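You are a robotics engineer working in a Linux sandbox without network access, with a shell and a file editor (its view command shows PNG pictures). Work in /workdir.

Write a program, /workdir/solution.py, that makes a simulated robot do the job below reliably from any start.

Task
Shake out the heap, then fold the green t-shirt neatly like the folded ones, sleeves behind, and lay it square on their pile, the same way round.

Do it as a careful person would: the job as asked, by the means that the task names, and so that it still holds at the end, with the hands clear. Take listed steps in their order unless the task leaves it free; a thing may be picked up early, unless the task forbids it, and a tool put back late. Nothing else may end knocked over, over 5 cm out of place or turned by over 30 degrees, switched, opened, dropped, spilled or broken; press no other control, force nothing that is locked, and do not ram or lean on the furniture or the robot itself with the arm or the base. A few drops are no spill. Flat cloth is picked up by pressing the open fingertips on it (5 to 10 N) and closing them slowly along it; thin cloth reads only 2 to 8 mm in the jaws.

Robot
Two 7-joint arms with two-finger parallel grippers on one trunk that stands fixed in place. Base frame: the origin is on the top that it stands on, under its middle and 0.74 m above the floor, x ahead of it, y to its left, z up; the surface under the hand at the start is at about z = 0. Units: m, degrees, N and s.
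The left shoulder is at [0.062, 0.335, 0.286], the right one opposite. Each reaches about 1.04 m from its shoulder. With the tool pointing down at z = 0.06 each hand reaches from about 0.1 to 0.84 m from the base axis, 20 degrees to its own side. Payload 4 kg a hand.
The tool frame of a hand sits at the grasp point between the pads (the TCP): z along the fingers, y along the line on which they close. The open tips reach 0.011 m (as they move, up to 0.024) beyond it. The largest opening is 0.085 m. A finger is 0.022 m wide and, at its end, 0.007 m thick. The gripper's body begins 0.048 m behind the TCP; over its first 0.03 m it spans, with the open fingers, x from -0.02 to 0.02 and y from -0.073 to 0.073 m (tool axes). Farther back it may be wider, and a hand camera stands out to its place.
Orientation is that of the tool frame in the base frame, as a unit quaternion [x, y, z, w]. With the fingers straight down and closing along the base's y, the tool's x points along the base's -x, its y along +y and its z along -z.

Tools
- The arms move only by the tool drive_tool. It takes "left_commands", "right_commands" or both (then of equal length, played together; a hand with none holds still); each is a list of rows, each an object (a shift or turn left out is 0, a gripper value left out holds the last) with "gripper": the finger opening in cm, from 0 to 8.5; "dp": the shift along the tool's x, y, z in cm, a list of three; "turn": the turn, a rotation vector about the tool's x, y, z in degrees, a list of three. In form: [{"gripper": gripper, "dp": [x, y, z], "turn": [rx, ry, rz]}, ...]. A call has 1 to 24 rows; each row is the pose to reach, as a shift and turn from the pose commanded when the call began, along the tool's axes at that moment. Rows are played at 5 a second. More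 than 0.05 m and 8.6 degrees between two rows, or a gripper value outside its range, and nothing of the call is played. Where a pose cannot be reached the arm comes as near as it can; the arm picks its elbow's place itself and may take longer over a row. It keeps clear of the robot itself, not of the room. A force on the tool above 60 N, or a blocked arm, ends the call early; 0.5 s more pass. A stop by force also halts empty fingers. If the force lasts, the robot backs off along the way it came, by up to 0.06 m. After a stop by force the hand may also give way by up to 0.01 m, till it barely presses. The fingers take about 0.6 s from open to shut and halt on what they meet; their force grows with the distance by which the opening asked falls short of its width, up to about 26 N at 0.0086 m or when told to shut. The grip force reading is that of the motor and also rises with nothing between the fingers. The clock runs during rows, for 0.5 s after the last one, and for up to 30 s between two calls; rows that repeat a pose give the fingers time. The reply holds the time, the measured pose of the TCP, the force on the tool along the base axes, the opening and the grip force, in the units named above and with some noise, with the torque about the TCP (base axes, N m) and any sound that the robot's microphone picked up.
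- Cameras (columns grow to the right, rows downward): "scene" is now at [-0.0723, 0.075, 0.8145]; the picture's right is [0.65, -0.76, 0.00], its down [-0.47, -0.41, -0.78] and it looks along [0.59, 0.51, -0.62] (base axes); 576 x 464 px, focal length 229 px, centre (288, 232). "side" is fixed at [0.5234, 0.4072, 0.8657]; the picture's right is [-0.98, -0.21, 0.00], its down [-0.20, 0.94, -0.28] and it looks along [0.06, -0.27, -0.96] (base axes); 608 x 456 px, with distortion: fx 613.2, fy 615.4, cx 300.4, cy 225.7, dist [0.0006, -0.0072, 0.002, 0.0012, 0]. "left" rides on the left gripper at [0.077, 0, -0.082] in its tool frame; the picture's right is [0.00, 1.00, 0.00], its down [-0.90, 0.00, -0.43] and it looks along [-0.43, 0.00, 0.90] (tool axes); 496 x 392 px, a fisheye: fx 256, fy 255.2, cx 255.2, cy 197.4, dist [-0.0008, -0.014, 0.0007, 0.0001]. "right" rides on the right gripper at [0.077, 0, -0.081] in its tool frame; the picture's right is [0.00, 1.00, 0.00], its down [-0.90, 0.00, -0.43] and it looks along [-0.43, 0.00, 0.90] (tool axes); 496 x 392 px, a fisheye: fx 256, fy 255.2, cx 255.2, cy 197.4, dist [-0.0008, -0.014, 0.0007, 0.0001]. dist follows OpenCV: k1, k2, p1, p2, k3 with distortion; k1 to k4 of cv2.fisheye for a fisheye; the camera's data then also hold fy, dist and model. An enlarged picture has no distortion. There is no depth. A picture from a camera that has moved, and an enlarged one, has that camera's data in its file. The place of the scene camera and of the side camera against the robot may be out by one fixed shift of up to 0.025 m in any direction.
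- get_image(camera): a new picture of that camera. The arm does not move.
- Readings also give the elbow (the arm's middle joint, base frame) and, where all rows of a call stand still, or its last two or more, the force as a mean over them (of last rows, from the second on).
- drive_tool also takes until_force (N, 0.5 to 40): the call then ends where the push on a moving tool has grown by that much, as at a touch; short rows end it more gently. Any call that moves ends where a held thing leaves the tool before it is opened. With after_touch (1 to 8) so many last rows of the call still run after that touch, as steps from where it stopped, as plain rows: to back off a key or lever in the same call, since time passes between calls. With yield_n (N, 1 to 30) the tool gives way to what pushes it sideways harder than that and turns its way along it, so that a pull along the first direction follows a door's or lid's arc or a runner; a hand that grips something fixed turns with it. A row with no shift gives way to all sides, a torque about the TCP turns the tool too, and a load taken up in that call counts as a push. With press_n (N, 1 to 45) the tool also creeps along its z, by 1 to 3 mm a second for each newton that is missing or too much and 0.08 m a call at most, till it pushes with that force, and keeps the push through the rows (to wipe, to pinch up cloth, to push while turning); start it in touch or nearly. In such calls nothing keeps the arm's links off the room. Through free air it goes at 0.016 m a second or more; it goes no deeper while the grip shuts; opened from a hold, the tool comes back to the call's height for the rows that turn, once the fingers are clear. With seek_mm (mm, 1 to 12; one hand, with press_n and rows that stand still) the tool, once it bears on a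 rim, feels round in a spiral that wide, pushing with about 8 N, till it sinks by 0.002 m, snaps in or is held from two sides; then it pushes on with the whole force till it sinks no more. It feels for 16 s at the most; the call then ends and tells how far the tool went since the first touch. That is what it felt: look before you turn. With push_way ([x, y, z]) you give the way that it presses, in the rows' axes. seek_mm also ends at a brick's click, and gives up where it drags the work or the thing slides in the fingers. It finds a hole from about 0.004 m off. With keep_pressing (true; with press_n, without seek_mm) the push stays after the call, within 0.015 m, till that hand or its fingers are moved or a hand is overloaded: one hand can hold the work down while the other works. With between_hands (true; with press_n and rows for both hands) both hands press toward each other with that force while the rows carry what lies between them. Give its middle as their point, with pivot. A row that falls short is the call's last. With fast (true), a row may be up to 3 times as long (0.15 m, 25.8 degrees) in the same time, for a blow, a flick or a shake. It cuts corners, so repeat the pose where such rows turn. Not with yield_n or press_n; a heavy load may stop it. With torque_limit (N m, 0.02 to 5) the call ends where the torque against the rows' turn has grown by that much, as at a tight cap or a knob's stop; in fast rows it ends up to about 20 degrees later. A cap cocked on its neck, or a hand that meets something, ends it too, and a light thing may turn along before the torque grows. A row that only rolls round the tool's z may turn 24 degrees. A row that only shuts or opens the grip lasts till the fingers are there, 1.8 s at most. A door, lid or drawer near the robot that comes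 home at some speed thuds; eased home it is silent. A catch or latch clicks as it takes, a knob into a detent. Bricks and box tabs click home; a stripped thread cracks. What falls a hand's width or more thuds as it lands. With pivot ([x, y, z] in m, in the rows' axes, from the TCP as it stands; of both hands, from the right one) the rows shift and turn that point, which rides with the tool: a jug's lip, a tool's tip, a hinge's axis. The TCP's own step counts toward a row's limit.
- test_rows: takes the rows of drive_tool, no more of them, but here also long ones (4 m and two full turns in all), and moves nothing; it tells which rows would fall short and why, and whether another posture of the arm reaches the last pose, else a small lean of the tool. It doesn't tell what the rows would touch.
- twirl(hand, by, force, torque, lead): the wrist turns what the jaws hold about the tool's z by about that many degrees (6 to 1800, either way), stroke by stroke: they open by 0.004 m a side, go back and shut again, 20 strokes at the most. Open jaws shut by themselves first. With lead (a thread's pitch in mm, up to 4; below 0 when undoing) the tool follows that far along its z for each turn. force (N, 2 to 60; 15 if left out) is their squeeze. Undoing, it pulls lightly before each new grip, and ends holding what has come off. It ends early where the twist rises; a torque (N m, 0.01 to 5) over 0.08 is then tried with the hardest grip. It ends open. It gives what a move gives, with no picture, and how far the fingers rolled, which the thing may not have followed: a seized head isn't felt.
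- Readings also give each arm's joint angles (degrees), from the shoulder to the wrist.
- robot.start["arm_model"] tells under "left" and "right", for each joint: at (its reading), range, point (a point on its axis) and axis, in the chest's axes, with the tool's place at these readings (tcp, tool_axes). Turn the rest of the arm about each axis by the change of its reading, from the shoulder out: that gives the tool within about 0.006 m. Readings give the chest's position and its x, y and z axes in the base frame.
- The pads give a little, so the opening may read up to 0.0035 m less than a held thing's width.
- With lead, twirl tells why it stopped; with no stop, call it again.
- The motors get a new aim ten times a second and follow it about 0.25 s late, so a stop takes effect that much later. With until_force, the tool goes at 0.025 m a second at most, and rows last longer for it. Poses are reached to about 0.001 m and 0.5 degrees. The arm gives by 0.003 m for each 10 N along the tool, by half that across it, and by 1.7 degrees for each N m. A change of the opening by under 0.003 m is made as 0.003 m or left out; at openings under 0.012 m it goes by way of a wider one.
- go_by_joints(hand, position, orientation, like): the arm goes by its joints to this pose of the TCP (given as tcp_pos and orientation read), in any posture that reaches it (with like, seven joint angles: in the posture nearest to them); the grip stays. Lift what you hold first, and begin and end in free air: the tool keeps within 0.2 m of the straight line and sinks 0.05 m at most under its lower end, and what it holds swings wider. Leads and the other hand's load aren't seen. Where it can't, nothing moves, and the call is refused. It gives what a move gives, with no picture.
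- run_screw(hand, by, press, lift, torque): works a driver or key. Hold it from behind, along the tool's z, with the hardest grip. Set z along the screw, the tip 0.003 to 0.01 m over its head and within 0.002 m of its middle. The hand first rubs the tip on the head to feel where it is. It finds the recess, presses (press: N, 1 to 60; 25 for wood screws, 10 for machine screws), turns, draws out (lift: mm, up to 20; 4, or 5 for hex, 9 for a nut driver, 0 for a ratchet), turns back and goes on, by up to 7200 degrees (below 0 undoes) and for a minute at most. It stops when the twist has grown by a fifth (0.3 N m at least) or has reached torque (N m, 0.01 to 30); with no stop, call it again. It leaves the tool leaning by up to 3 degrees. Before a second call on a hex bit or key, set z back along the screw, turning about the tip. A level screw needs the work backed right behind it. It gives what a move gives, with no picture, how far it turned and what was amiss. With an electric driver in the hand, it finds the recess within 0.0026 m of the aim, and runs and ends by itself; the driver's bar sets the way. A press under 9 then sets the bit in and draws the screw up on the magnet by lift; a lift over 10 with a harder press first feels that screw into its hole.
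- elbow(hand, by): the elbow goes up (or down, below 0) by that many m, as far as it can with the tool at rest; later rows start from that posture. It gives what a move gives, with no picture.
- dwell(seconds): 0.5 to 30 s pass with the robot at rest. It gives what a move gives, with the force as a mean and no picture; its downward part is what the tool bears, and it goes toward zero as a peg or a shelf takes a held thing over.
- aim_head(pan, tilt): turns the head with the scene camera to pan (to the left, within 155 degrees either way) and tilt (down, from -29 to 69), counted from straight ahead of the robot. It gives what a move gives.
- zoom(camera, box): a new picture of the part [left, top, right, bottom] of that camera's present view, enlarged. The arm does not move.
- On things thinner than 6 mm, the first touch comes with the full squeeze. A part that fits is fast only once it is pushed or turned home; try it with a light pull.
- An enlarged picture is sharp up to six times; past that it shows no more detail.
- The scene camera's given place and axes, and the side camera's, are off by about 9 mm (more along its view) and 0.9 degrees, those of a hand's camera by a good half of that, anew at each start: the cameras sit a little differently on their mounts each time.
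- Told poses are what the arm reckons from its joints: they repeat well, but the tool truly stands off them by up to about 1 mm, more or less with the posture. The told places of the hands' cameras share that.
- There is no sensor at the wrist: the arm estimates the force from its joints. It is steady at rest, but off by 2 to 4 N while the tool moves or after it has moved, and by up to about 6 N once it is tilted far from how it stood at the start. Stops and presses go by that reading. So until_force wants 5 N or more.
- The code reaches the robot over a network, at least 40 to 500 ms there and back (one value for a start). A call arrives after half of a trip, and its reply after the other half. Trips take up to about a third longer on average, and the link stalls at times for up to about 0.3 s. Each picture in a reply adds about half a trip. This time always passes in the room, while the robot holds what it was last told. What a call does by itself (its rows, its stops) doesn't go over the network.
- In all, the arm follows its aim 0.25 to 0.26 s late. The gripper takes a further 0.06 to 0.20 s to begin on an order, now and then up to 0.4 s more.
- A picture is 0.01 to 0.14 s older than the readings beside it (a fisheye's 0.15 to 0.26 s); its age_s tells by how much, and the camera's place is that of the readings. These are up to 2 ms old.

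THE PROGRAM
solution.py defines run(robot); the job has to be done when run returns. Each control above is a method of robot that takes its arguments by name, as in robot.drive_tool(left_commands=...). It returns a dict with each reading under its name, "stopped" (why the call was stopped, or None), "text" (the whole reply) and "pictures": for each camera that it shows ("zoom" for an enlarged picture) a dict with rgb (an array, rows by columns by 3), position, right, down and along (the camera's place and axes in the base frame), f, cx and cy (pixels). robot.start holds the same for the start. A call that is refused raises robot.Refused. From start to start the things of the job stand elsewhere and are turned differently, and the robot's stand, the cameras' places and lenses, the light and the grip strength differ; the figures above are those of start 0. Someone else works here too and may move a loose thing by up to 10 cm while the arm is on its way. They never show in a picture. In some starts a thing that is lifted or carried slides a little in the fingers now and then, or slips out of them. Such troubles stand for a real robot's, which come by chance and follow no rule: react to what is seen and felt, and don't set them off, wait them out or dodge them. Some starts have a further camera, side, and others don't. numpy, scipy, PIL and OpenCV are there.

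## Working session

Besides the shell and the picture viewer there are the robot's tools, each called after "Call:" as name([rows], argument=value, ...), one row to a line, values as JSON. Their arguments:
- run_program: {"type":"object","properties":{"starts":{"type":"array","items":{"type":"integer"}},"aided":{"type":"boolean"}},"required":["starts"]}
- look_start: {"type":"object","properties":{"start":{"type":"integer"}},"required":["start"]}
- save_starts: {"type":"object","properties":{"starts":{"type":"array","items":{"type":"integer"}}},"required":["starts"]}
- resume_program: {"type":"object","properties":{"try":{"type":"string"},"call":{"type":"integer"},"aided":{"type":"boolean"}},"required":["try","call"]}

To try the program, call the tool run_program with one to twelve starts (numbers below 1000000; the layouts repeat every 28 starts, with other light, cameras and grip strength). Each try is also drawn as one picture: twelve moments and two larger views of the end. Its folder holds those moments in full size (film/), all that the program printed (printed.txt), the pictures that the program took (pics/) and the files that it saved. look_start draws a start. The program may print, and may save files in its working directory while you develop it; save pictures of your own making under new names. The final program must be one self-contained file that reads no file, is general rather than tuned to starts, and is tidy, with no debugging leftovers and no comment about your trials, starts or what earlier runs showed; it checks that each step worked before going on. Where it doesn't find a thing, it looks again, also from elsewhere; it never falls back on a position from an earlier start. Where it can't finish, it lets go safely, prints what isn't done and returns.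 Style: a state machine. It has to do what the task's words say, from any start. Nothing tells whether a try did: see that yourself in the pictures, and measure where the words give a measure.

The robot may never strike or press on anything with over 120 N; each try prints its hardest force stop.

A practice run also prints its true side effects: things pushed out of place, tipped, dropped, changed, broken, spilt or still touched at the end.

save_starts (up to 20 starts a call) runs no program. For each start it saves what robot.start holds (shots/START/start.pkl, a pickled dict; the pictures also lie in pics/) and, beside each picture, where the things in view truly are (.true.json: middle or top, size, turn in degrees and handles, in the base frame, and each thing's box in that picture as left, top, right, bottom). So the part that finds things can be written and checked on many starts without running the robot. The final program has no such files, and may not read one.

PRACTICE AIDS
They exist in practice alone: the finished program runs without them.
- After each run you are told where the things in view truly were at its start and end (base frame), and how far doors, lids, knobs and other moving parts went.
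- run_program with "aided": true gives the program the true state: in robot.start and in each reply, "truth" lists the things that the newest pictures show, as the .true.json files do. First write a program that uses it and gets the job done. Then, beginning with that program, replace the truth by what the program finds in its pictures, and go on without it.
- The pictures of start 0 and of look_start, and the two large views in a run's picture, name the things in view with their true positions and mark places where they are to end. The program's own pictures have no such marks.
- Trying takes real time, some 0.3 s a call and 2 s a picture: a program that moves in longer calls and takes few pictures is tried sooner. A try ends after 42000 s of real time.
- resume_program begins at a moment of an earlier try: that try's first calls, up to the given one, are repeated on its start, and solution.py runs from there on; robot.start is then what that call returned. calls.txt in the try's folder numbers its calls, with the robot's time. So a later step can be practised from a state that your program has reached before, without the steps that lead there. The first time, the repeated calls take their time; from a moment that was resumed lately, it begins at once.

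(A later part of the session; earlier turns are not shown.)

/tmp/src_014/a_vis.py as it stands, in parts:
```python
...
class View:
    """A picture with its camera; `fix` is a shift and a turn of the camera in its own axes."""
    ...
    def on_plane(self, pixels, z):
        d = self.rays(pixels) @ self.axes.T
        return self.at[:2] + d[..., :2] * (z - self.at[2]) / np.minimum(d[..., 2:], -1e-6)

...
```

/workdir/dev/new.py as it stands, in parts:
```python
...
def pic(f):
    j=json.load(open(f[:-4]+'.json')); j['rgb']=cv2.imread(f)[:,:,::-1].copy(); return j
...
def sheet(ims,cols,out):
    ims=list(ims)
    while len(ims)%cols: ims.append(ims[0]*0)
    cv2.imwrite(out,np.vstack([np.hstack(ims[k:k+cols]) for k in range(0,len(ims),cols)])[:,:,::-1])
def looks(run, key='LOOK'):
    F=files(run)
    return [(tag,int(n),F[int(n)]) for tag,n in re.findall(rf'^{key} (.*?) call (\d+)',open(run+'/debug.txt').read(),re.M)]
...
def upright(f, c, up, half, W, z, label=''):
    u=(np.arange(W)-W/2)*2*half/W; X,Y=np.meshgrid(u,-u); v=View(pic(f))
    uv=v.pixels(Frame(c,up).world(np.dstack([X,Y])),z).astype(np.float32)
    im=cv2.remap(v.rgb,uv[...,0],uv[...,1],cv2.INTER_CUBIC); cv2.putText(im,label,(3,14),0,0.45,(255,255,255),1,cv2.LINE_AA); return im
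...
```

View /workdir/view/a.jpg

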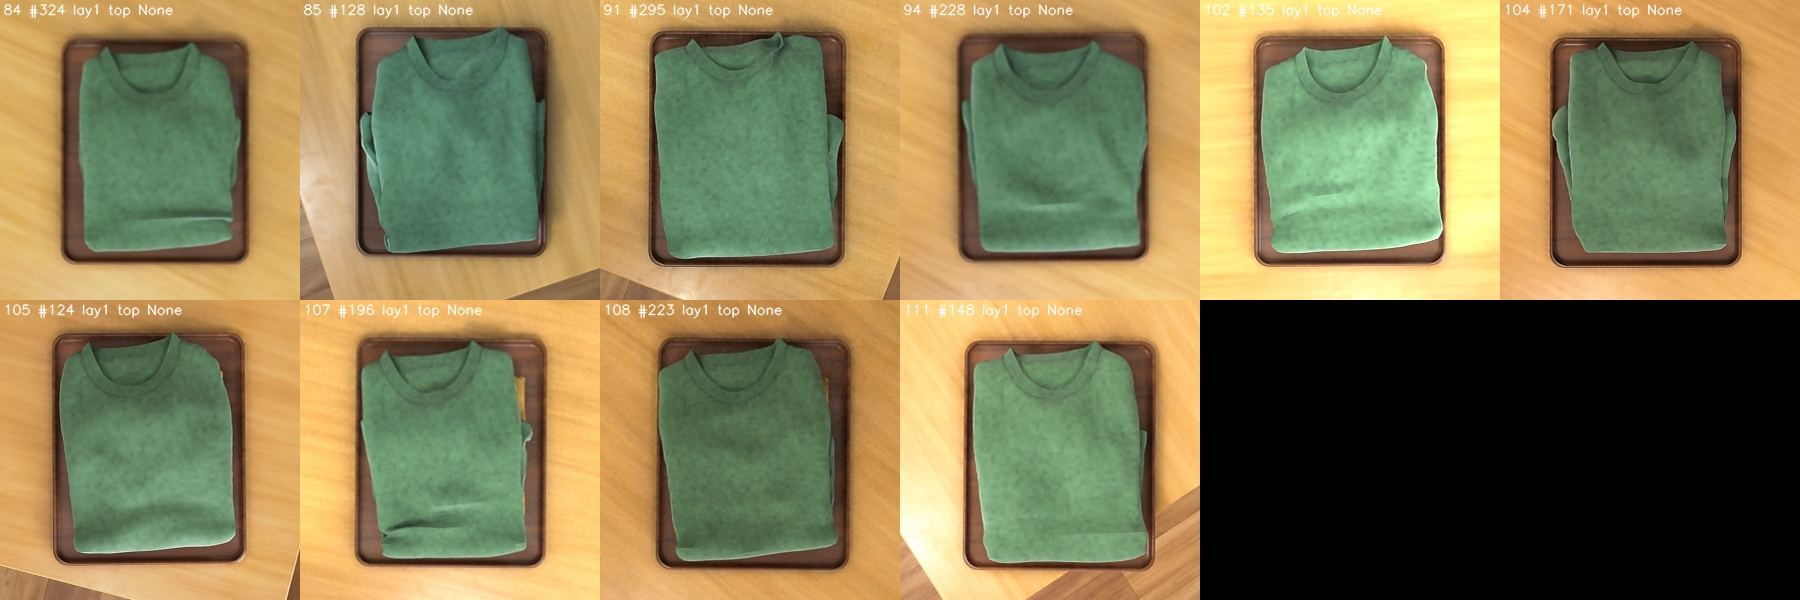

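```bash
cd /workdir && for s in 84 85 91 94 100 102 104 105 106 107 108 111; do echo "== $s"; grep -E "^(PACK|STRIP|ready)" runs/014_start$s/debug.txt | grep -E "^PACK" | cut -c1-120; done; grep -vE "^  |^headings|^still|^pinch" runs/014_start100/debug.txt | cut -c1-200 | sed -n 1,110p
```

```text
== 84
PACK [0.356 0.084] 33.381 size 0.168 0.223 stray 0.005 neck 0.003
PACK [ 0.22  -0.187] 56.918 size 0.175 0.226 stray 0.005 neck -0.001
PACK [ 0.22  -0.187] 57.064 size 0.174 0.227 stray 0.005 neck -0.0
PACK [0.42  0.314] 249.696 size 0.18 0.24 stray 0.006 neck -0.012
== 85
PACK [ 0.342 -0.062] 51.81 size 0.184 0.238 stray 0.003 neck -0.002
PACK [ 0.342 -0.062] 51.802 size 0.184 0.238 stray 0.003 neck -0.002
PACK [ 0.725 -0.18 ] 209.334 size 0.205 0.251 stray 0.006 neck 0.008
== 91
PACK [ 0.322 -0.105] -37.055 size 0.187 0.248 stray 0.004 neck -0.005
PACK [ 0.322 -0.105] -37.054 size 0.188 0.248 stray 0.003 neck -0.006
PACK [0.626 0.202] 204.804 size 0.206 0.255 stray 0.01 neck -0.01
== 94
PACK [0.389 0.012] 66.062 size 0.189 0.227 stray 0.005 neck 0.005
PACK [ 0.22  -0.196] 52.443 size 0.191 0.228 stray 0.004 neck 0.002
PACK [ 0.22  -0.195] 52.407 size 0.192 0.228 stray 0.004 neck 0.001
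PACK [0.38  0.342] 253.843 size 0.202 0.242 stray 0.007 neck -0.005
== 100
PACK [0.291 0.013] -59.146 size 0.188 0.225 stray 0.006 neck 0.002
PACK [0.213 0.134] -60.024 size 0.189 0.232 stray 0.003 neck 0.001
PACK [0.213 0.135] -59.988 size 0.19 0.232 stray 0.003 neck 0.0
PACK [0.213 0.134] -59.819 size 0.19 0.232 stray 0.003 neck 0.001
== 102
PACK [ 0.348 -0.112] -41.509 size 0.191 0.23 stray 0.003 neck -0.003
PACK [ 0.348 -0.111] -41.382 size 0.19 0.231 stray 0.004 neck -0.003
PACK [ 0.349 -0.111] -41.37 size 0.191 0.23 stray 0.003 neck -0.002
PACK [0.596 0.144] 180.575 size 0.198 0.239 stray 0.004 neck -0.001
== 104
PACK [0.355 0.087] 58.131 size 0.173 0.231 stray 0.009 neck -0.004
PACK [ 0.197 -0.171] 58.539 size 0.178 0.237 stray 0.007 neck -0.004
PACK [ 0.197 -0.171] 58.462 size 0.178 0.237 stray 0.007 neck -0.004
PACK [0.363 0.349] 257.039 size 0.187 0.243 stray 0.012 neck 0.009
== 105
PACK [ 0.341 -0.108] -38.748 size 0.182 0.233 stray 0.004 neck 0.004
PACK [ 0.341 -0.108] -38.599 size 0.182 0.233 stray 0.004 neck 0.004
PACK [0.639 0.199] 199.238 size 0.191 0.246 stray 0.004 neck -0.011
== 106
PACK [0.321 0.156] 65.001 size 0.201 0.228 stray 0.012 neck 0.026
PACK [ 0.185 -0.124] 62.427 size 0.199 0.228 stray 0.014 neck 0.026
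PACK [ 0.186 -0.124] 63.476 size 0.2 0.227 stray 0.012 neck 0.029
== 107
PACK [0.347 0.091] 50.877 size 0.173 0.237 stray 0.003 neck -0.005
PACK [ 0.236 -0.147] 58.951 size 0.174 0.24 stray 0.004 neck -0.005
PACK [ 0.236 -0.147] 58.874 size 0.174 0.24 stray 0.004 neck -0.006
PACK [0.485 0.344] 242.611 size 0.176 0.247 stray 0.013 neck -0.006
== 108
PACK [0.367 0.105] 32.022 size 0.18 0.226 stray 0.004 neck 0.006
PACK [ 0.223 -0.16 ] 56.521 size 0.18 0.234 stray 0.004 neck 0.006
PACK [ 0.223 -0.16 ] 56.753 size 0.179 0.233 stray 0.004 neck 0.006
PACK [0.374 0.368] 268.196 size 0.191 0.243 stray 0.003 neck -0.002
== 111
PACK [0.332 0.044] -62.026 size 0.186 0.241 stray 0.004 neck 0.004
PACK [0.231 0.148] -56.422 size 0.187 0.246 stray 0.006 neck 0.004
PACK [0.232 0.147] -56.447 size 0.187 0.245 stray 0.004 neck 0.004
PACK [ 0.751 -0.104] 195.195 size 0.19 0.251 stray 0.008 neck -0.001
STATE survey 0.0
TRAY call 9 1.0 [ 0.609 -0.198] 50.0
PILE 0.963 [  -0.004   -0.003 -177.757]
TABLE [ 0.118  0.554  0.801 -0.106  0.803 -0.205  0.344 -0.68   0.245 -0.682 -0.438 -0.022] green [ 0.403 -0.432]
STATE inspect 36.3
LOOK inspect call 12 area 0.028 True
SHIRT hem 0.346 width 0.164 neck 0.619 len 0.137 skew 1.665 mark 0.381 at [ 0.491 -0.483] -170.917
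GLANCE call 13 0.3 [-0.028  0.026] 89.6
TRAY call 15 0.982 [ 0.609 -0.198] 50.0
PILE 0.969 [0.004 0.002 2.136]
STATE shake_out 49.4
PLAN shake 0.061 [0.155 0.045] -15.0
SPAN 0.404
STATE inspect 87.6
LOOK inspect call 31 area 0.094 True
SHIRT hem 0.951 width 0.31 neck 0.638 len 0.287 skew 5.972 mark 0.818 at [ 0.409 -0.036] 162.96
GLANCE call 32 0.536 [-0.022 -0.032] 89.6
TRAY call 34 0.982 [ 0.608 -0.197] 49.6
PILE 0.97 [0.003 0.002 2.59 ]
STATE calibrate 109.2
FIX [-0.573 -1.335  0.039  0.388 -0.37  -0.376] rms 0.713 before 2.298
TRAY call 40 0.982 [ 0.613 -0.193] 49.6
PILE 0.969 [0.003 0.003 2.653]
STATE inspect 136.9
LOOK inspect call 42 area 0.093 True
SHIRT hem 0.942 width 0.308 neck 0.633 len 0.286 skew 4.814 mark 0.748 at [ 0.405 -0.032] 164.051
GLANCE call 43 0.509 [-0.018 -0.024] -89.6
TRAY call 45 0.991 [ 0.613 -0.194] 50.0
PILE 0.967 [0.004 0.003 2.256]
STATE spread 151.5
PLAN final 0.003 [0.23  0.195] -65.0 side 1 span 0.284 rooms [0.006 0.009] -0.0 [ 0.005 -0.021]
STATE inspect 190.0
LOOK inspect call 61 area 0.136 True
SHIRT hem 0.974 width 0.311 neck 0.969 len 0.437 skew 0.856 mark 0.635 at [0.218 0.215] -64.497
GLANCE call 62 0.527 [-0.016 -0.027] 89.6
TRAY call 64 0.982 [ 0.612 -0.193] 49.6
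PILE 0.97 [0.003 0.002 2.687]
ready True room 0.012 0.002
STATE fold_side 209.2
FOLD side -1 half 0.085 {'left': array([-0.128,  0.019]), 'right': array([-0.15 ,  0.365])}
STATE inspect_strip 229.5
LOOK inspect_strip call 77 area 0.11 True
STRIP shift [0.004 0.001 0.274] neck 0.982 edges [[-0.091 -0.093 -0.094 -0.096 -0.097 -0.096 -0.096 -0.095 -0.094 -0.094 -0.093 -0.092]
 [ 0.156  0.16   0.16   0.16   0.161  0.16   0.161  0.165  0.184  0.196  0.208  0.17 ]] widths [0.247 0.253 0.254 0.256 0.258 0.257 0.257 0.259 0.278 0.29  0.301 0.262]
STATE fold_side 237.2
FOLD side 1 half 0.083 {'left': array([0.133, 0.014]), 'right': array([0.174, 0.348])}
STATE inspect_strip 257.0
LOOK inspect_strip call 90 area 0.081 True
STRIP shift [-0.02   0.003 -2.681] neck 0.986 edges [[-0.082 -0.084 -0.087 -0.09  -0.091 -0.092 -0.092 -0.092 -0.091 -0.092 -0.092 -0.091]
 [ 0.108  0.106  0.105  0.103  0.102  0.101  0.099  0.098  0.097  0.097  0.095  0.093]] widths [0.19  0.19  0.192 0.193 0.193 0.193 0.191 0.19  0.188 0.189 0.187 0.184]
STATE fold_hem 264.6
STATE inspect_pack 294.9
TRAY call 103 0.982 [ 0.614 -0.193] 49.6
PILE 0.969 [0.004 0.003 2.746]
LOOK inspect_pack call 105 area 0.04 True
PACK [0.291 0.013] -59.146 size 0.188 0.225 stray 0.006 neck 0.002
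PLAN stack 0.072 pack [-0.   -0.14  0.  ] tray [   0.62   -0.15 -170.4   -40.  ] room 0.041 0.016 12.0
STATE draw_pack 312.1
STATE inspect_pack 335.0
TRAY call 118 0.982 [ 0.613 -0.194] 50.0
PILE 0.966 [0.004 0.002 2.265]
LOOK inspect_pack call 120 area 0.041 True
PACK [0.213 0.134] -60.024 size 0.189 0.232 stray 0.003 neck 0.001
PLAN stack 0.1 pack None tray [   0.62    -0.135 -170.     -40.   ] room 0.041 0.017 12.0
STATE fetch_tray 351.4
STATE inspect_pack 374.1
TRAY call 129 0.991 [ 0.614 -0.132] 11.2
PILE 0.968 [0.004 0.002 2.173]
LOOK inspect_pack call 131 area 0.041 True
PACK [0.213 0.135] -59.988 size 0.19 0.232 stray 0.003 neck 0.0
PLAN stack 0.106 pack None tray [   0.62   -0.12 -168.8     0.  ] room 0.041 0.015 12.0
STATE fetch_tray 386.1
STATE inspect_pack 402.7
TRAY call 140 1.0 [ 0.614 -0.122] 11.2
PILE 0.97 [0.004 0.002 2.771]
LOOK inspect_pack call 142 area 0.041 True
PACK [0.213 0.134] -59.819 size 0.19 0.232 stray 0.003 neck 0.001
PLAN stack 0.118 pack None tray None room 0.041 0.014 12.0
STATE stack 413.1
GLANCE call 151 0.636 [ 0.003 -0.039] 0.0
STATE inspect_stack 448.9
TRAY call 157 0.555 [ 0.627 -0.12 ] 11.2
TRAY call 159 0.582 [ 0.645 -0.116] 11.6
TRAY call 168 0.573 [ 0.64  -0.117] 11.2
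TRAY call 177 0.564 [ 0.64  -0.117] 11.6
FAILED inspect_stack the tray is not in sight 
STATE inspect_stack 520.8
TRAY call 186 0.518 [ 0.622 -0.116] 11.6
TRAY call 188 0.536 [ 0.641 -0.116] 12.0
TRAY call 197 0.573 [ 0.644 -0.115] 12.0
TRAY call 206 0.564 [ 0.64  -0.117] 12.0
FAILED inspect_stack the tray is not in sight 
STATE inspect_stack 589.4
TRAY call 215 0.518 [ 0.622 -0.116] 11.6
TRAY call 217 0.545 [ 0.641 -0.116] 12.0
TRAY call 226 0.573 [ 0.64  -0.116] 11.2
TRAY call 235 0.6 [ 0.642 -0.116] 11.6
FAILED inspect_stack the tray is not in sight 
STATE inspect_stack 658.2
TRAY call 244 0.545 [ 0.622 -0.116] 11.6
TRAY call 246 0.527 [ 0.641 -0.117] 12.0
TRAY call 255 0.573 [ 0.64  -0.116] 11.2
TRAY call 264 0.564 [ 0.639 -0.117] 11.2
FAILED inspect_stack the tray is not in sight 
STATE inspect_stack 727.0
TRAY call 273 0.491 [ 0.626 -0.12 ] 12.0
TRAY call 275 0.555 [ 0.641 -0.116] 11.6
TRAY call 284 0.564 [ 0.64  -0.116] 11.6
TRAY call 293 0.591 [ 0.642 -0.115] 11.6
FAILED inspect_stack the tray is not in sight 
```

View /workdir/runs/014_start100/film.png

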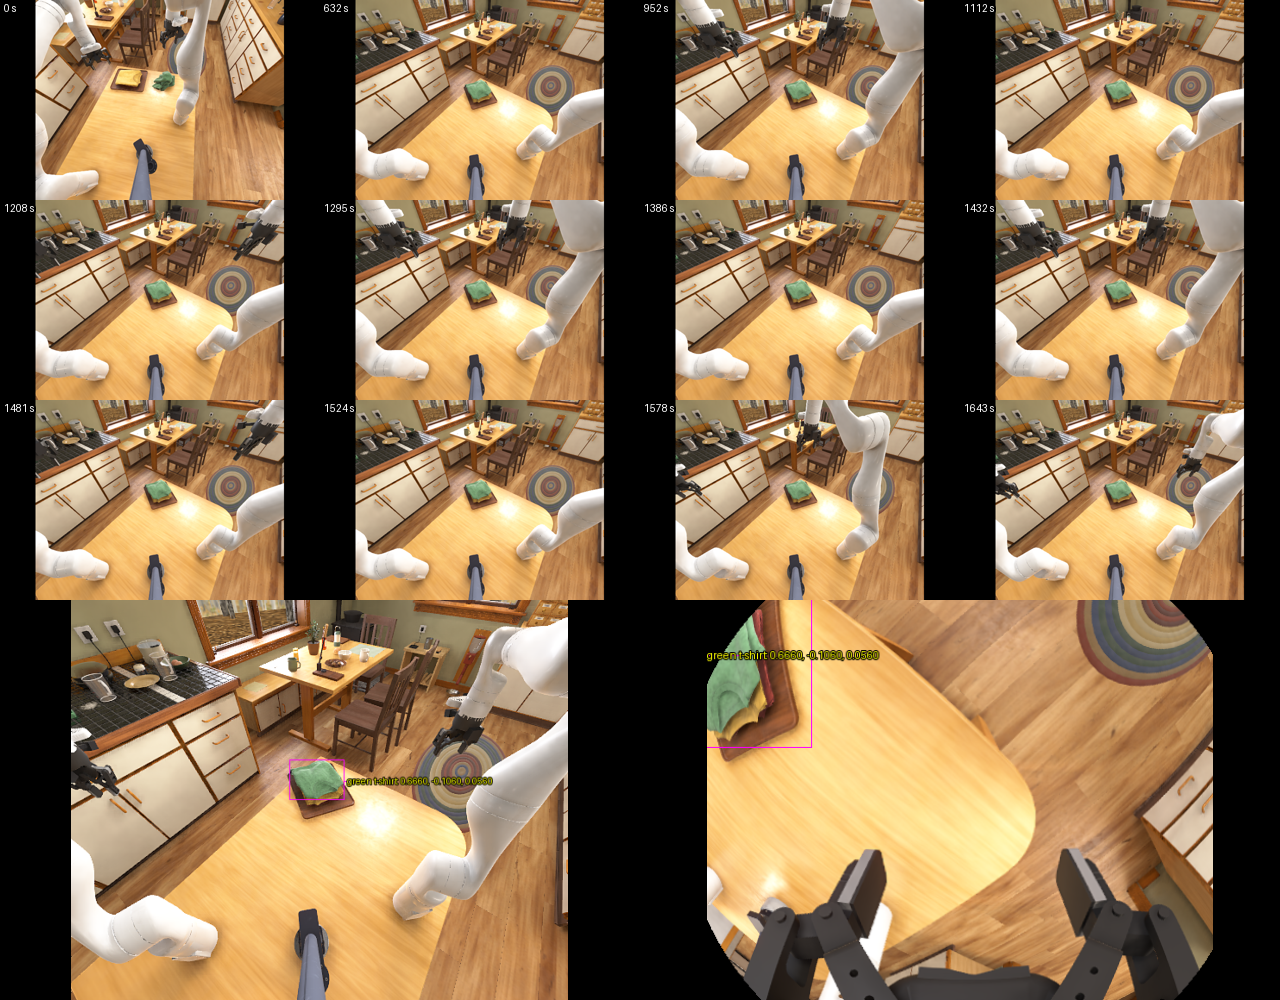

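```bash
cd /workdir && cat dev/show.py | head -20; python3 dev/show.py runs/014_start100 140 151 157 159 168 32; grep -h "^GLANCE" runs/014_*/debug.txt | awk '{gsub(/[][]/,""); printf "%.2f %.3f %.3f %s | ", $4, $5, $6, $7} NR%6==0{print ""}' | head -40
```

```text
from new import *
# usage: show.py RUN_DIR call call ...
run='/workdir/runs/'+sys.argv[1]; F=files(run)
sheet([tile(F[int(n)],480,n,crop=False) for n in sys.argv[2:]],min(3,len(sys.argv)-2),'/workdir/view/a.jpg')
0.30 -0.028 0.026 89.6 | 0.54 -0.022 -0.032 89.6 | 0.51 -0.018 -0.024 -89.6 | 0.53 -0.016 -0.027 89.6 | 0.64 0.003 -0.039 0.0 | 0.89 0.003 0.005 0.4 | 
1.00 0.009 0.003 0.4 | 0.95 0.005 0.008 -0.4 | 0.92 0.007 0.005 0.0 | 0.77 0.001 0.006 0.4 | 1.00 0.004 0.013 0.4 | 0.97 0.006 0.014 0.0 | 
0.64 0.011 0.002 0.0 | 0.06 0.883 0.370 -70.4 | 0.62 0.009 0.007 0.0 | 0.39 0.202 -0.076 -0.8 | 0.14 0.546 0.193 60.8 | 0.91 -0.004 -0.000 0.0 | 
1.00 -0.002 0.001 0.0 | 0.98 -0.004 0.003 0.4 | 0.99 -0.004 0.003 0.4 | 0.77 -0.004 -0.005 0.0 | 0.74 0.007 0.009 0.0 | 1.00 0.013 0.007 0.8 | 
0.61 -0.000 -0.063 -1.6 | 0.63 -0.006 0.065 2.0 | 0.18 0.395 1.029 -36.4 | 0.16 0.370 1.071 -33.2 | 0.69 0.004 -0.000 0.8 | 0.64 -0.002 -0.001 1.6 | 
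0.89 0.000 0.004 0.0 | 0.38 -0.047 -0.017 87.2 | 0.40 -0.046 -0.019 86.8 | 0.34 -0.050 -0.021 87.2 | 0.29 -0.046 -0.021 86.4 | 0.36 -0.043 -0.023 87.6 | 
0.81 0.007 -0.001 0.8 | 0.87 0.004 -0.000 0.8 | 0.96 0.003 -0.000 0.8 | 0.80 -0.010 0.011 -0.4 | 0.12 0.026 -0.689 -19.2 | 0.08 0.837 0.293 -75.2 | 
0.06 0.867 0.280 -78.4 | 0.09 0.860 0.259 -79.2 | 0.11 0.854 0.254 -79.2 | 0.09 0.862 0.261 -78.0 | 0.10 0.944 -0.108 -88.0 | 0.90 -0.007 0.003 0.0 | 
0.90 -0.007 0.005 0.4 | 0.14 0.867 -0.079 -58.4 | 0.97 -0.004 0.007 0.4 | 0.97 -0.005 0.007 0.0 | 0.10 0.802 -0.112 -57.6 | 0.92 0.001 0.003 0.4 | 
0.94 0.001 0.004 0.4 | 0.97 0.002 0.003 0.4 | 0.13 0.493 0.113 -61.2 | 0.11 0.784 0.549 55.2 | 0.17 -0.026 -0.046 -18.4 | 0.54 -0.021 -0.017 -90.0 | 
0.55 -0.018 -0.020 -90.0 | 0.77 0.001 0.001 0.0 | 0.87 -0.008 0.013 0.8 | 0.02 0.007 -0.682 0.0 | 0.08 0.931 0.391 -87.6 | 0.56 -0.014 -0.006 -89.2 | 
0.62 -0.016 -0.012 -89.6 | 0.08 -0.353 0.960 -2.4 | 0.64 -0.018 -0.011 -89.6 | 0.63 0.000 0.002 0.0 | 0.63 0.000 -0.000 0.0 | 0.64 -0.001 -0.006 -0.8 | 
0.62 0.000 0.002 0.0 | 0.08 0.961 0.299 89.2 | 0.07 1.221 0.091 78.0 | 0.06 1.211 0.143 26.4 | 0.06 1.218 0.091 77.6 | 0.07 0.648 -0.583 19.2 | 
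0.94 0.001 -0.001 -0.8 | 0.61 -0.055 -0.013 -0.4 | 0.59 -0.024 0.001 0.0 | 0.56 -0.018 -0.023 -89.6 | 0.80 -0.003 0.000 0.4 | 0.89 0.002 -0.005 0.0 | 
0.82 -0.000 -0.003 0.0 | 0.89 -0.003 -0.001 0.0 | 1.00 -0.003 -0.001 0.0 | 0.53 -0.002 -0.048 0.4 | 0.45 -0.032 -0.017 -16.4 | 0.50 -0.002 -0.045 2.0 | 
0.99 -0.003 -0.001 0.0 | 0.73 -0.001 0.000 -0.4 | 0.76 -0.001 0.000 -0.4 | 0.73 -0.001 0.000 -0.4 | 0.73 -0.001 0.000 -0.4 | 1.00 -0.003 -0.001 0.0 | 
0.82 -0.002 -0.001 0.4 | 1.00 0.001 -0.000 0.0 | 1.00 0.001 -0.000 0.0 | 1.00 0.000 -0.000 0.0 | 1.00 0.000 -0.000 0.0 | 0.99 0.000 -0.000 -0.4 | 
0.99 0.000 -0.000 -0.4 | 1.00 0.000 -0.000 0.0 | 0.99 0.001 -0.000 0.0 | 1.00 -0.000 0.001 -0.4 | 0.83 -0.010 -0.002 0.4 | 0.83 -0.010 -0.001 0.4 | 
0.62 -0.034 -0.025 -89.6 | 0.60 -0.024 -0.018 -89.6 | 0.14 -0.143 -0.017 86.8 | 0.15 -0.145 -0.016 86.8 | 0.16 -0.142 -0.016 86.8 | 0.15 -0.145 -0.016 86.8 | 
0.21 -0.100 0.001 2.0 | 0.17 0.439 0.148 35.6 | Traceback (most recent call last):
  File "/workdir/dev/show.py", line 3, in <module>
    run='/workdir/runs/'+sys.argv[1]; F=files(run)
                                        ~~~~~^^^^^
  File "/workdir/dev/new.py", line 8, in files
    L=[d for d in calls(run) if d['name'] in ('zoom','get_image')]
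                  ~~~~~^^^^^
  File "/workdir/dev/new.py", line 6, in calls
    def calls(run): return [json.loads(l) for l in open(run+'/log.jsonl')]
                                                   ~~~~^^^^^^^^^^^^^^^^^^
FileNotFoundError: [Errno 2] No such file or directory: '/workdir/runs/runs/014_start100/log.jsonl'
```

```bash
cd /workdir && python3 dev/show.py 014_start100 140 151 157 159 168 32
```

```text
(no output)
```

View /workdir/view/a.jpg

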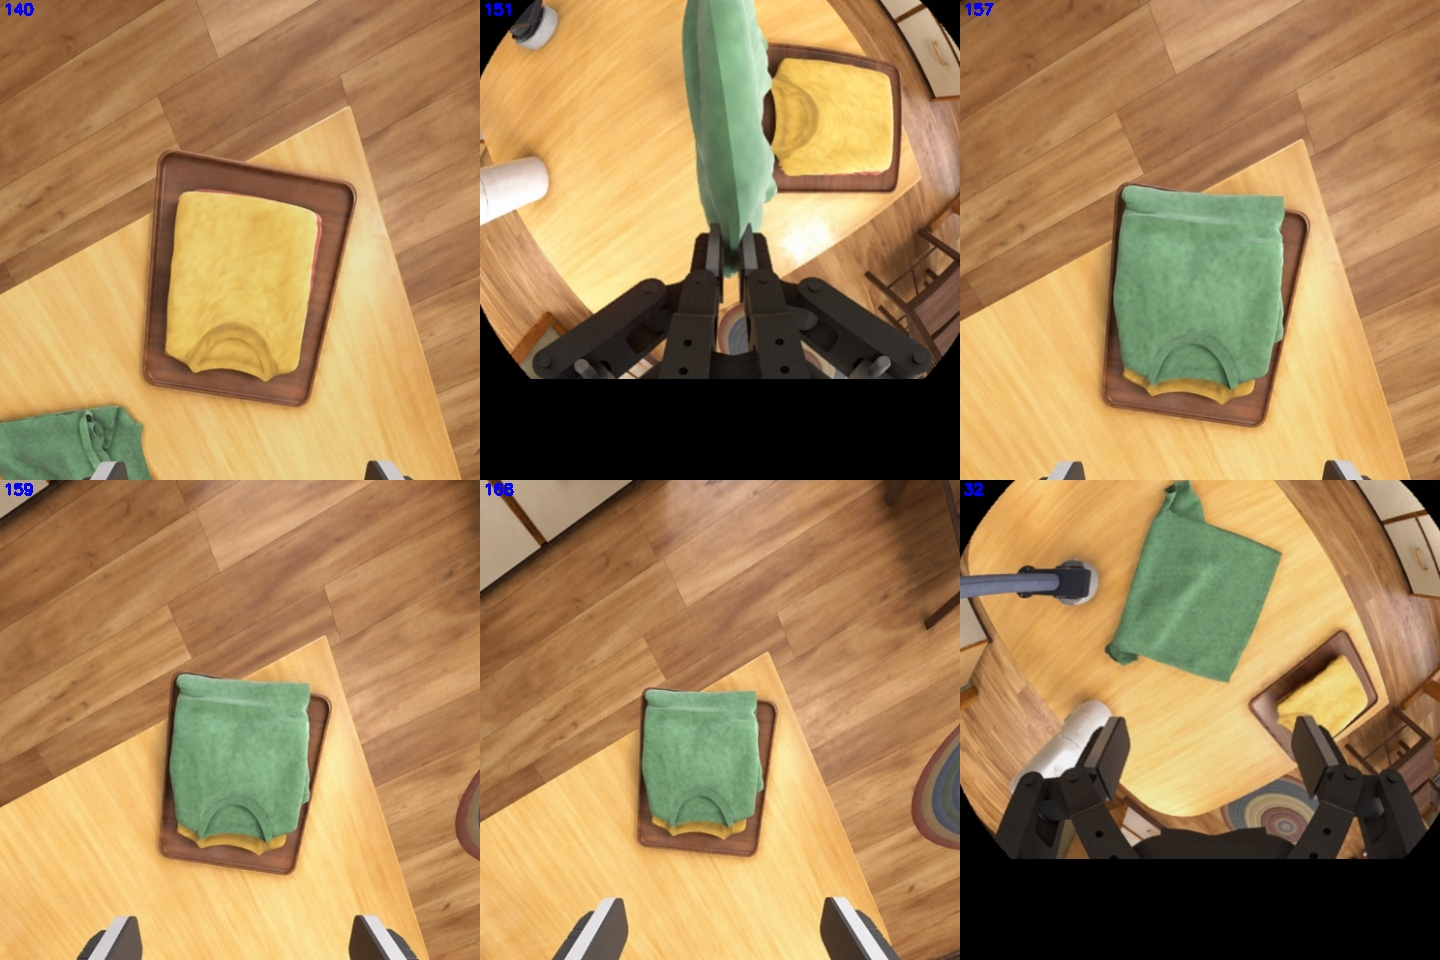

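```bash
cd /workdir && grep -vE "^  |^headings|^still|^GLANCE|^TRAY|^PILE|^STATE inspect|^ \[" runs/014_start91/debug.txt | cut -c1-190 | sed -n 1,100p
```

```text
STATE survey 0.0
TABLE [-0.295  0.394  0.675  0.381  0.744  0.31   0.735 -0.36   0.664 -0.429 -0.306 -0.416] green [ 0.615 -0.13 ]
LOOK inspect call 12 area 0.03 True
SHIRT hem 0.353 width 0.157 neck 0.593 len 0.144 skew 3.961 mark 0.479 at [ 0.675 -0.094] -129.32
STATE shake_out 29.9
PLAN shake 0.057 [ 0.23 -0.18] 0.0
pinch {'left': array([   0.53 ,   -0.028,    0.006, -175.   ,    0.   ,    0.   ,    0.051]), 'right': array([ 0.67 , -0.203,  0.006, 40.   , -0.   ,  0.   ,  0.051])} 0.04
SPAN 0.454
LOOK inspect call 29 area 0.107 True
SHIRT hem 0.942 width 0.323 neck 0.626 len 0.312 skew 2.958 mark 0.891 at [ 0.514 -0.147] -177.635
STATE calibrate 81.2
FIX [-0.733 -0.157  0.339 -0.46  -0.836 -0.335] rms 0.754 before 2.24
LOOK inspect call 38 area 0.107 True
SHIRT hem 0.948 width 0.323 neck 0.622 len 0.312 skew 0.805 mark 0.936 at [ 0.518 -0.145] -175.481
STATE spread 113.7
PLAN final 0.047 [ 0.185 -0.015] -35.0 side 1 span 0.299 rooms [0.014 0.025] 0.011 [ 0.02  -0.059]
pinch {'left': array([  0.492,   0.001,   0.006, -84.676,   0.   ,  -0.   ,   0.035]), 'right': array([ 0.519, -0.292,  0.006, 95.324,  0.   , -0.   ,  0.035])} 0.04
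LOOK inspect call 54 area 0.14 True
SHIRT hem 0.946 width 0.322 neck 0.904 len 0.447 skew 0.605 mark 1.968 at [0.168 0.007] -34.963
STATE spread 159.9
PLAN swap -0.003 [ 0.215 -0.045] -60.0 side -1 span 0.298 rooms [-0.003 -0.015] 0.011 [0.006 0.006]
pinch {'left': array([ 0.259,  0.118,  0.006, 55.642,  0.   ,  0.   ,  0.035]), 'right': array([ 0.093, -0.125,  0.008, 55.642, -6.772, -9.906,  0.035])} 0.024
LOOK inspect call 71 area 0.141 True
SHIRT hem 0.946 width 0.306 neck 0.736 len 0.446 skew 0.342 mark 0.912 at [ 0.215 -0.034] -59.359
ready True room 0.007 0.011
STATE fold_side 218.1
FOLD side -1 half 0.085 {'left': array([-0.13 ,  0.014]), 'right': array([-0.173,  0.356])}
pinch {'left': array([  0.35 ,   0.03 ,   0.006, -59.359,   0.   ,  -0.   ,   0.036]), 'right': array([  0.565,  -0.241,   0.006, -59.359,   0.   ,  -0.   ,   0.045])} 0.04
LOOK inspect_strip call 87 area 0.108 True
STRIP shift [-0.001  0.002 -0.366] neck 0.707 edges [[-0.085 -0.086 -0.087 -0.086 -0.086 -0.086 -0.085 -0.083 -0.081 -0.082 -0.081 -0.08 ]
STATE fold_side 250.7
FOLD side 1 half 0.087 {'left': array([0.132, 0.017]), 'right': array([0.198, 0.325])}
pinch {'left': array([  0.11 ,  -0.117,   0.006, -59.725,   0.   ,   0.   ,   0.036]), 'right': array([  0.205,  -0.419,   0.01 , -59.725,  -9.075,  15.545,   0.045])} 0.018
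FAILED fold_side the right hand holds no cloth 
LOOK inspect_strip call 99 area 0.107 True
STRIP shift [ 0.008 -0.001  1.501] neck 0.723 edges [[-0.082 -0.084 -0.085 -0.085 -0.084 -0.084 -0.084 -0.082 -0.08  -0.08  -0.079 -0.078]
STATE fold_side 275.7
FOLD side 1 half 0.088 {'left': array([0.127, 0.016]), 'right': array([0.192, 0.318])}
pinch {'left': array([  0.107,  -0.122,   0.006, -58.224,   0.   ,   0.   ,   0.041]), 'right': array([  0.207,  -0.415,   0.01 , -58.224,  -9.479,  15.302,   0.05 ])} 0.018
FAILED fold_side the right hand holds no cloth 
LOOK inspect_strip call 111 area 0.104 True
STRIP shift [ 0.014 -0.001  0.153] neck 0.632 edges [[-0.082 -0.083 -0.084 -0.084 -0.084 -0.083 -0.082 -0.08  -0.078 -0.078 -0.077 -0.076]
STATE fold_side 300.8
FOLD side 1 half 0.089 {'left': array([0.122, 0.018]), 'right': array([0.184, 0.304])}
pinch {'left': array([  0.099,  -0.128,   0.006, -58.071,   0.   ,   0.   ,   0.046]), 'right': array([  0.193,  -0.407,   0.011, -58.071, -12.693,  20.369,   0.055])} 0.011
FAILED fold_side the right hand holds no cloth 
LOOK inspect_strip call 123 area 0.103 True
STRIP shift [ 0.013 -0.002  1.416] neck 0.63 edges [[-0.079 -0.081 -0.083 -0.082 -0.083 -0.083 -0.082 -0.081 -0.079 -0.078 -0.077 -0.076]
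STATE fold_side 325.8
FOLD side 1 half 0.089 {'left': array([0.121, 0.017]), 'right': array([0.181, 0.3  ])}
pinch {'left': array([  0.089,  -0.135,   0.006, -56.655,   0.   ,   0.   ,   0.046]), 'right': array([  0.19 ,  -0.407,   0.011, -56.655, -13.192,  20.049,   0.055])} 0.011
FAILED fold_side the right hand holds no cloth 
STATE start_over 342.1
LOOK inspect call 135 area 0.103 True
SHIRT hem 0.737 width 0.447 neck 0.629 len 0.252 skew 3.536 mark 0.674 at [ 0.349 -0.127] -148.003
STATE shake_out 355.3
PLAN shake 0.057 [ 0.23 -0.18] 0.0
pinch {'left': array([  0.082,  -0.145,   0.006, -95.   ,   0.   ,   0.   ,   0.051]), 'right': array([ 0.475, -0.374,  0.006, 60.   , -0.   ,  0.   ,  0.051])} 0.006
SPAN 0.452
LOOK inspect call 155 area 0.103 True
SHIRT hem 0.746 width 0.306 neck 0.694 len 0.369 skew 1.116 mark 1.204 at [0.356 0.001] -115.315
STATE spread 407.8
PLAN final 0.047 [ 0.185 -0.015] -35.0 side 1 span 0.282 rooms [0.013 0.025] 0.011 [ 0.02  -0.059]
pinch {'left': array([  0.223,   0.053,   0.006, -26.431,   0.   ,  -0.   ,   0.035]), 'right': array([  0.473,  -0.068,   0.006, 153.569,   0.   ,  -0.   ,   0.035])} 0.04
LOOK inspect call 174 area 0.137 True
SHIRT hem 0.938 width 0.307 neck 0.882 len 0.435 skew 0.407 mark 2.292 at [ 0.171 -0.008] -36.652
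STATE spread 457.2
PLAN swap 0.004 [ 0.14 -0.21] 60.0 side -1 span 0.283 rooms [-0.003 -0.003] -0.038 [0.008 0.011]
pinch {'left': array([   0.256,    0.106,    0.006, -126.246,    0.   ,    0.   ,    0.035]), 'right': array([ 0.099, -0.125,  0.008, 53.754, -7.095, -9.678,  0.035])} 0.026
LOOK inspect call 192 area 0.141 True
SHIRT hem 0.965 width 0.314 neck 0.835 len 0.441 skew 0.316 mark 1.902 at [ 0.13  -0.226] 58.498
STATE spread 507.8
PLAN final 0.047 [ 0.185 -0.015] -35.0 side 1 span 0.29 rooms [0.013 0.025] 0.011 [ 0.02  -0.059]
pinch {'left': array([  0.256,  -0.29 ,   0.006, -31.185,   0.   ,   0.   ,   0.035]), 'right': array([  0.006,  -0.15 ,   0.011, -31.185,  20.532, -12.427,   0.035])} 0.011
FAILED spread the right arm fell short 
LOOK inspect call 198 area 0.141 True
SHIRT hem 0.965 width 0.314 neck 0.829 len 0.441 skew 0.33 mark 1.893 at [ 0.131 -0.226] 58.535
STATE spread 522.0
PLAN final 0.047 [ 0.185 -0.015] -35.0 side 1 span 0.29 rooms [0.013 0.025] 0.011 [ 0.02  -0.059]
pinch {'left': array([  0.256,  -0.29 ,   0.006, -31.135,   0.   ,   0.   ,   0.035]), 'right': array([  0.007,  -0.15 ,   0.011, -31.135,  20.543, -12.409,   0.035])} 0.01
FAILED spread the right arm fell short 
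LOOK inspect call 204 area 0.141 True
SHIRT hem 0.964 width 0.314 neck 0.833 len 0.441 skew 0.395 mark 2.081 at [ 0.131 -0.226] 58.471
STATE spread 536.4
PLAN final 0.047 [ 0.185 -0.015] -35.0 side 1 span 0.29 rooms [0.013 0.025] 0.011 [ 0.02  -0.059]
pinch {'left': array([  0.256,  -0.29 ,   0.006, -31.135,   0.   ,   0.   ,   0.035]), 'right': array([  0.007,  -0.15 ,   0.011, -31.135,  20.543, -12.409,   0.035])} 0.011
FAILED spread the right arm fell short 
LOOK inspect call 210 area 0.141 True
SHIRT hem 0.964 width 0.314 neck 0.826 len 0.441 skew 0.366 mark 1.848 at [ 0.131 -0.226] 58.511
STATE spread 551.0
PLAN final 0.047 [ 0.185 -0.015] -35.0 side 1 span 0.29 rooms [0.013 0.025] 0.011 [ 0.02  -0.059]
pinch {'left': array([  0.256,  -0.29 ,   0.006, -31.123,   0.   ,   0.   ,   0.035]), 'right': array([  0.007,  -0.15 ,   0.011, -31.123,  20.545, -12.405,   0.035])} 0.011
LOOK inspect call 227 area 0.143 True
SHIRT hem 0.969 width 0.32 neck 0.844 len 0.442 skew 1.145 mark 0.951 at [ 0.166 -0.001] -34.009
ready True room 0.021 0.011
STATE fold_side 611.5
FOLD side -1 half 0.085 {'left': array([-0.132,  0.018]), 'right': array([-0.165,  0.36 ])}
pinch {'left': array([  0.264,   0.113,   0.006, -34.009,   0.   ,  -0.   ,   0.036]), 'right': array([  0.569,  -0.047,   0.006, -34.009,   0.   ,  -0.   ,   0.045])} 0.04
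LOOK inspect_strip call 241 area 0.111 True
STRIP shift [ 0.    -0.    -1.378] neck 0.943 edges [[-0.094 -0.094 -0.093 -0.093 -0.092 -0.091 -0.09  -0.09  -0.089 -0.089 -0.09  -0.088]
```

```bash
cd /workdir && cat > dev/seq.py <<'E'
from new import *
# usage: seq.py RUN_DIR [first last] : all looks at the shirt, top-down in the base frame (x up, y left)
run='/workdir/runs/'+sys.argv[1]; L=looks(run); a,b=(int(x) for x in sys.argv[2:4]) if len(sys.argv)>3 else (0,9999)
ims=[]
for tag,n,f in L:
    if a<=n<=b:
        v=View(pic(f)); c=v.on_plane(np.array(v.rgb.shape[1::-1])/2,0.0)
        im=upright(f,c,0,0.33,300,0.004,f'#{n} {tag} {c[0]:.2f},{c[1]:.2f}'); ims.append(im)
sheet(ims[:24],6,'/workdir/view/a.jpg')
E
python3 dev/seq.py 014_start91 0 330
```

```text
(no output)
```

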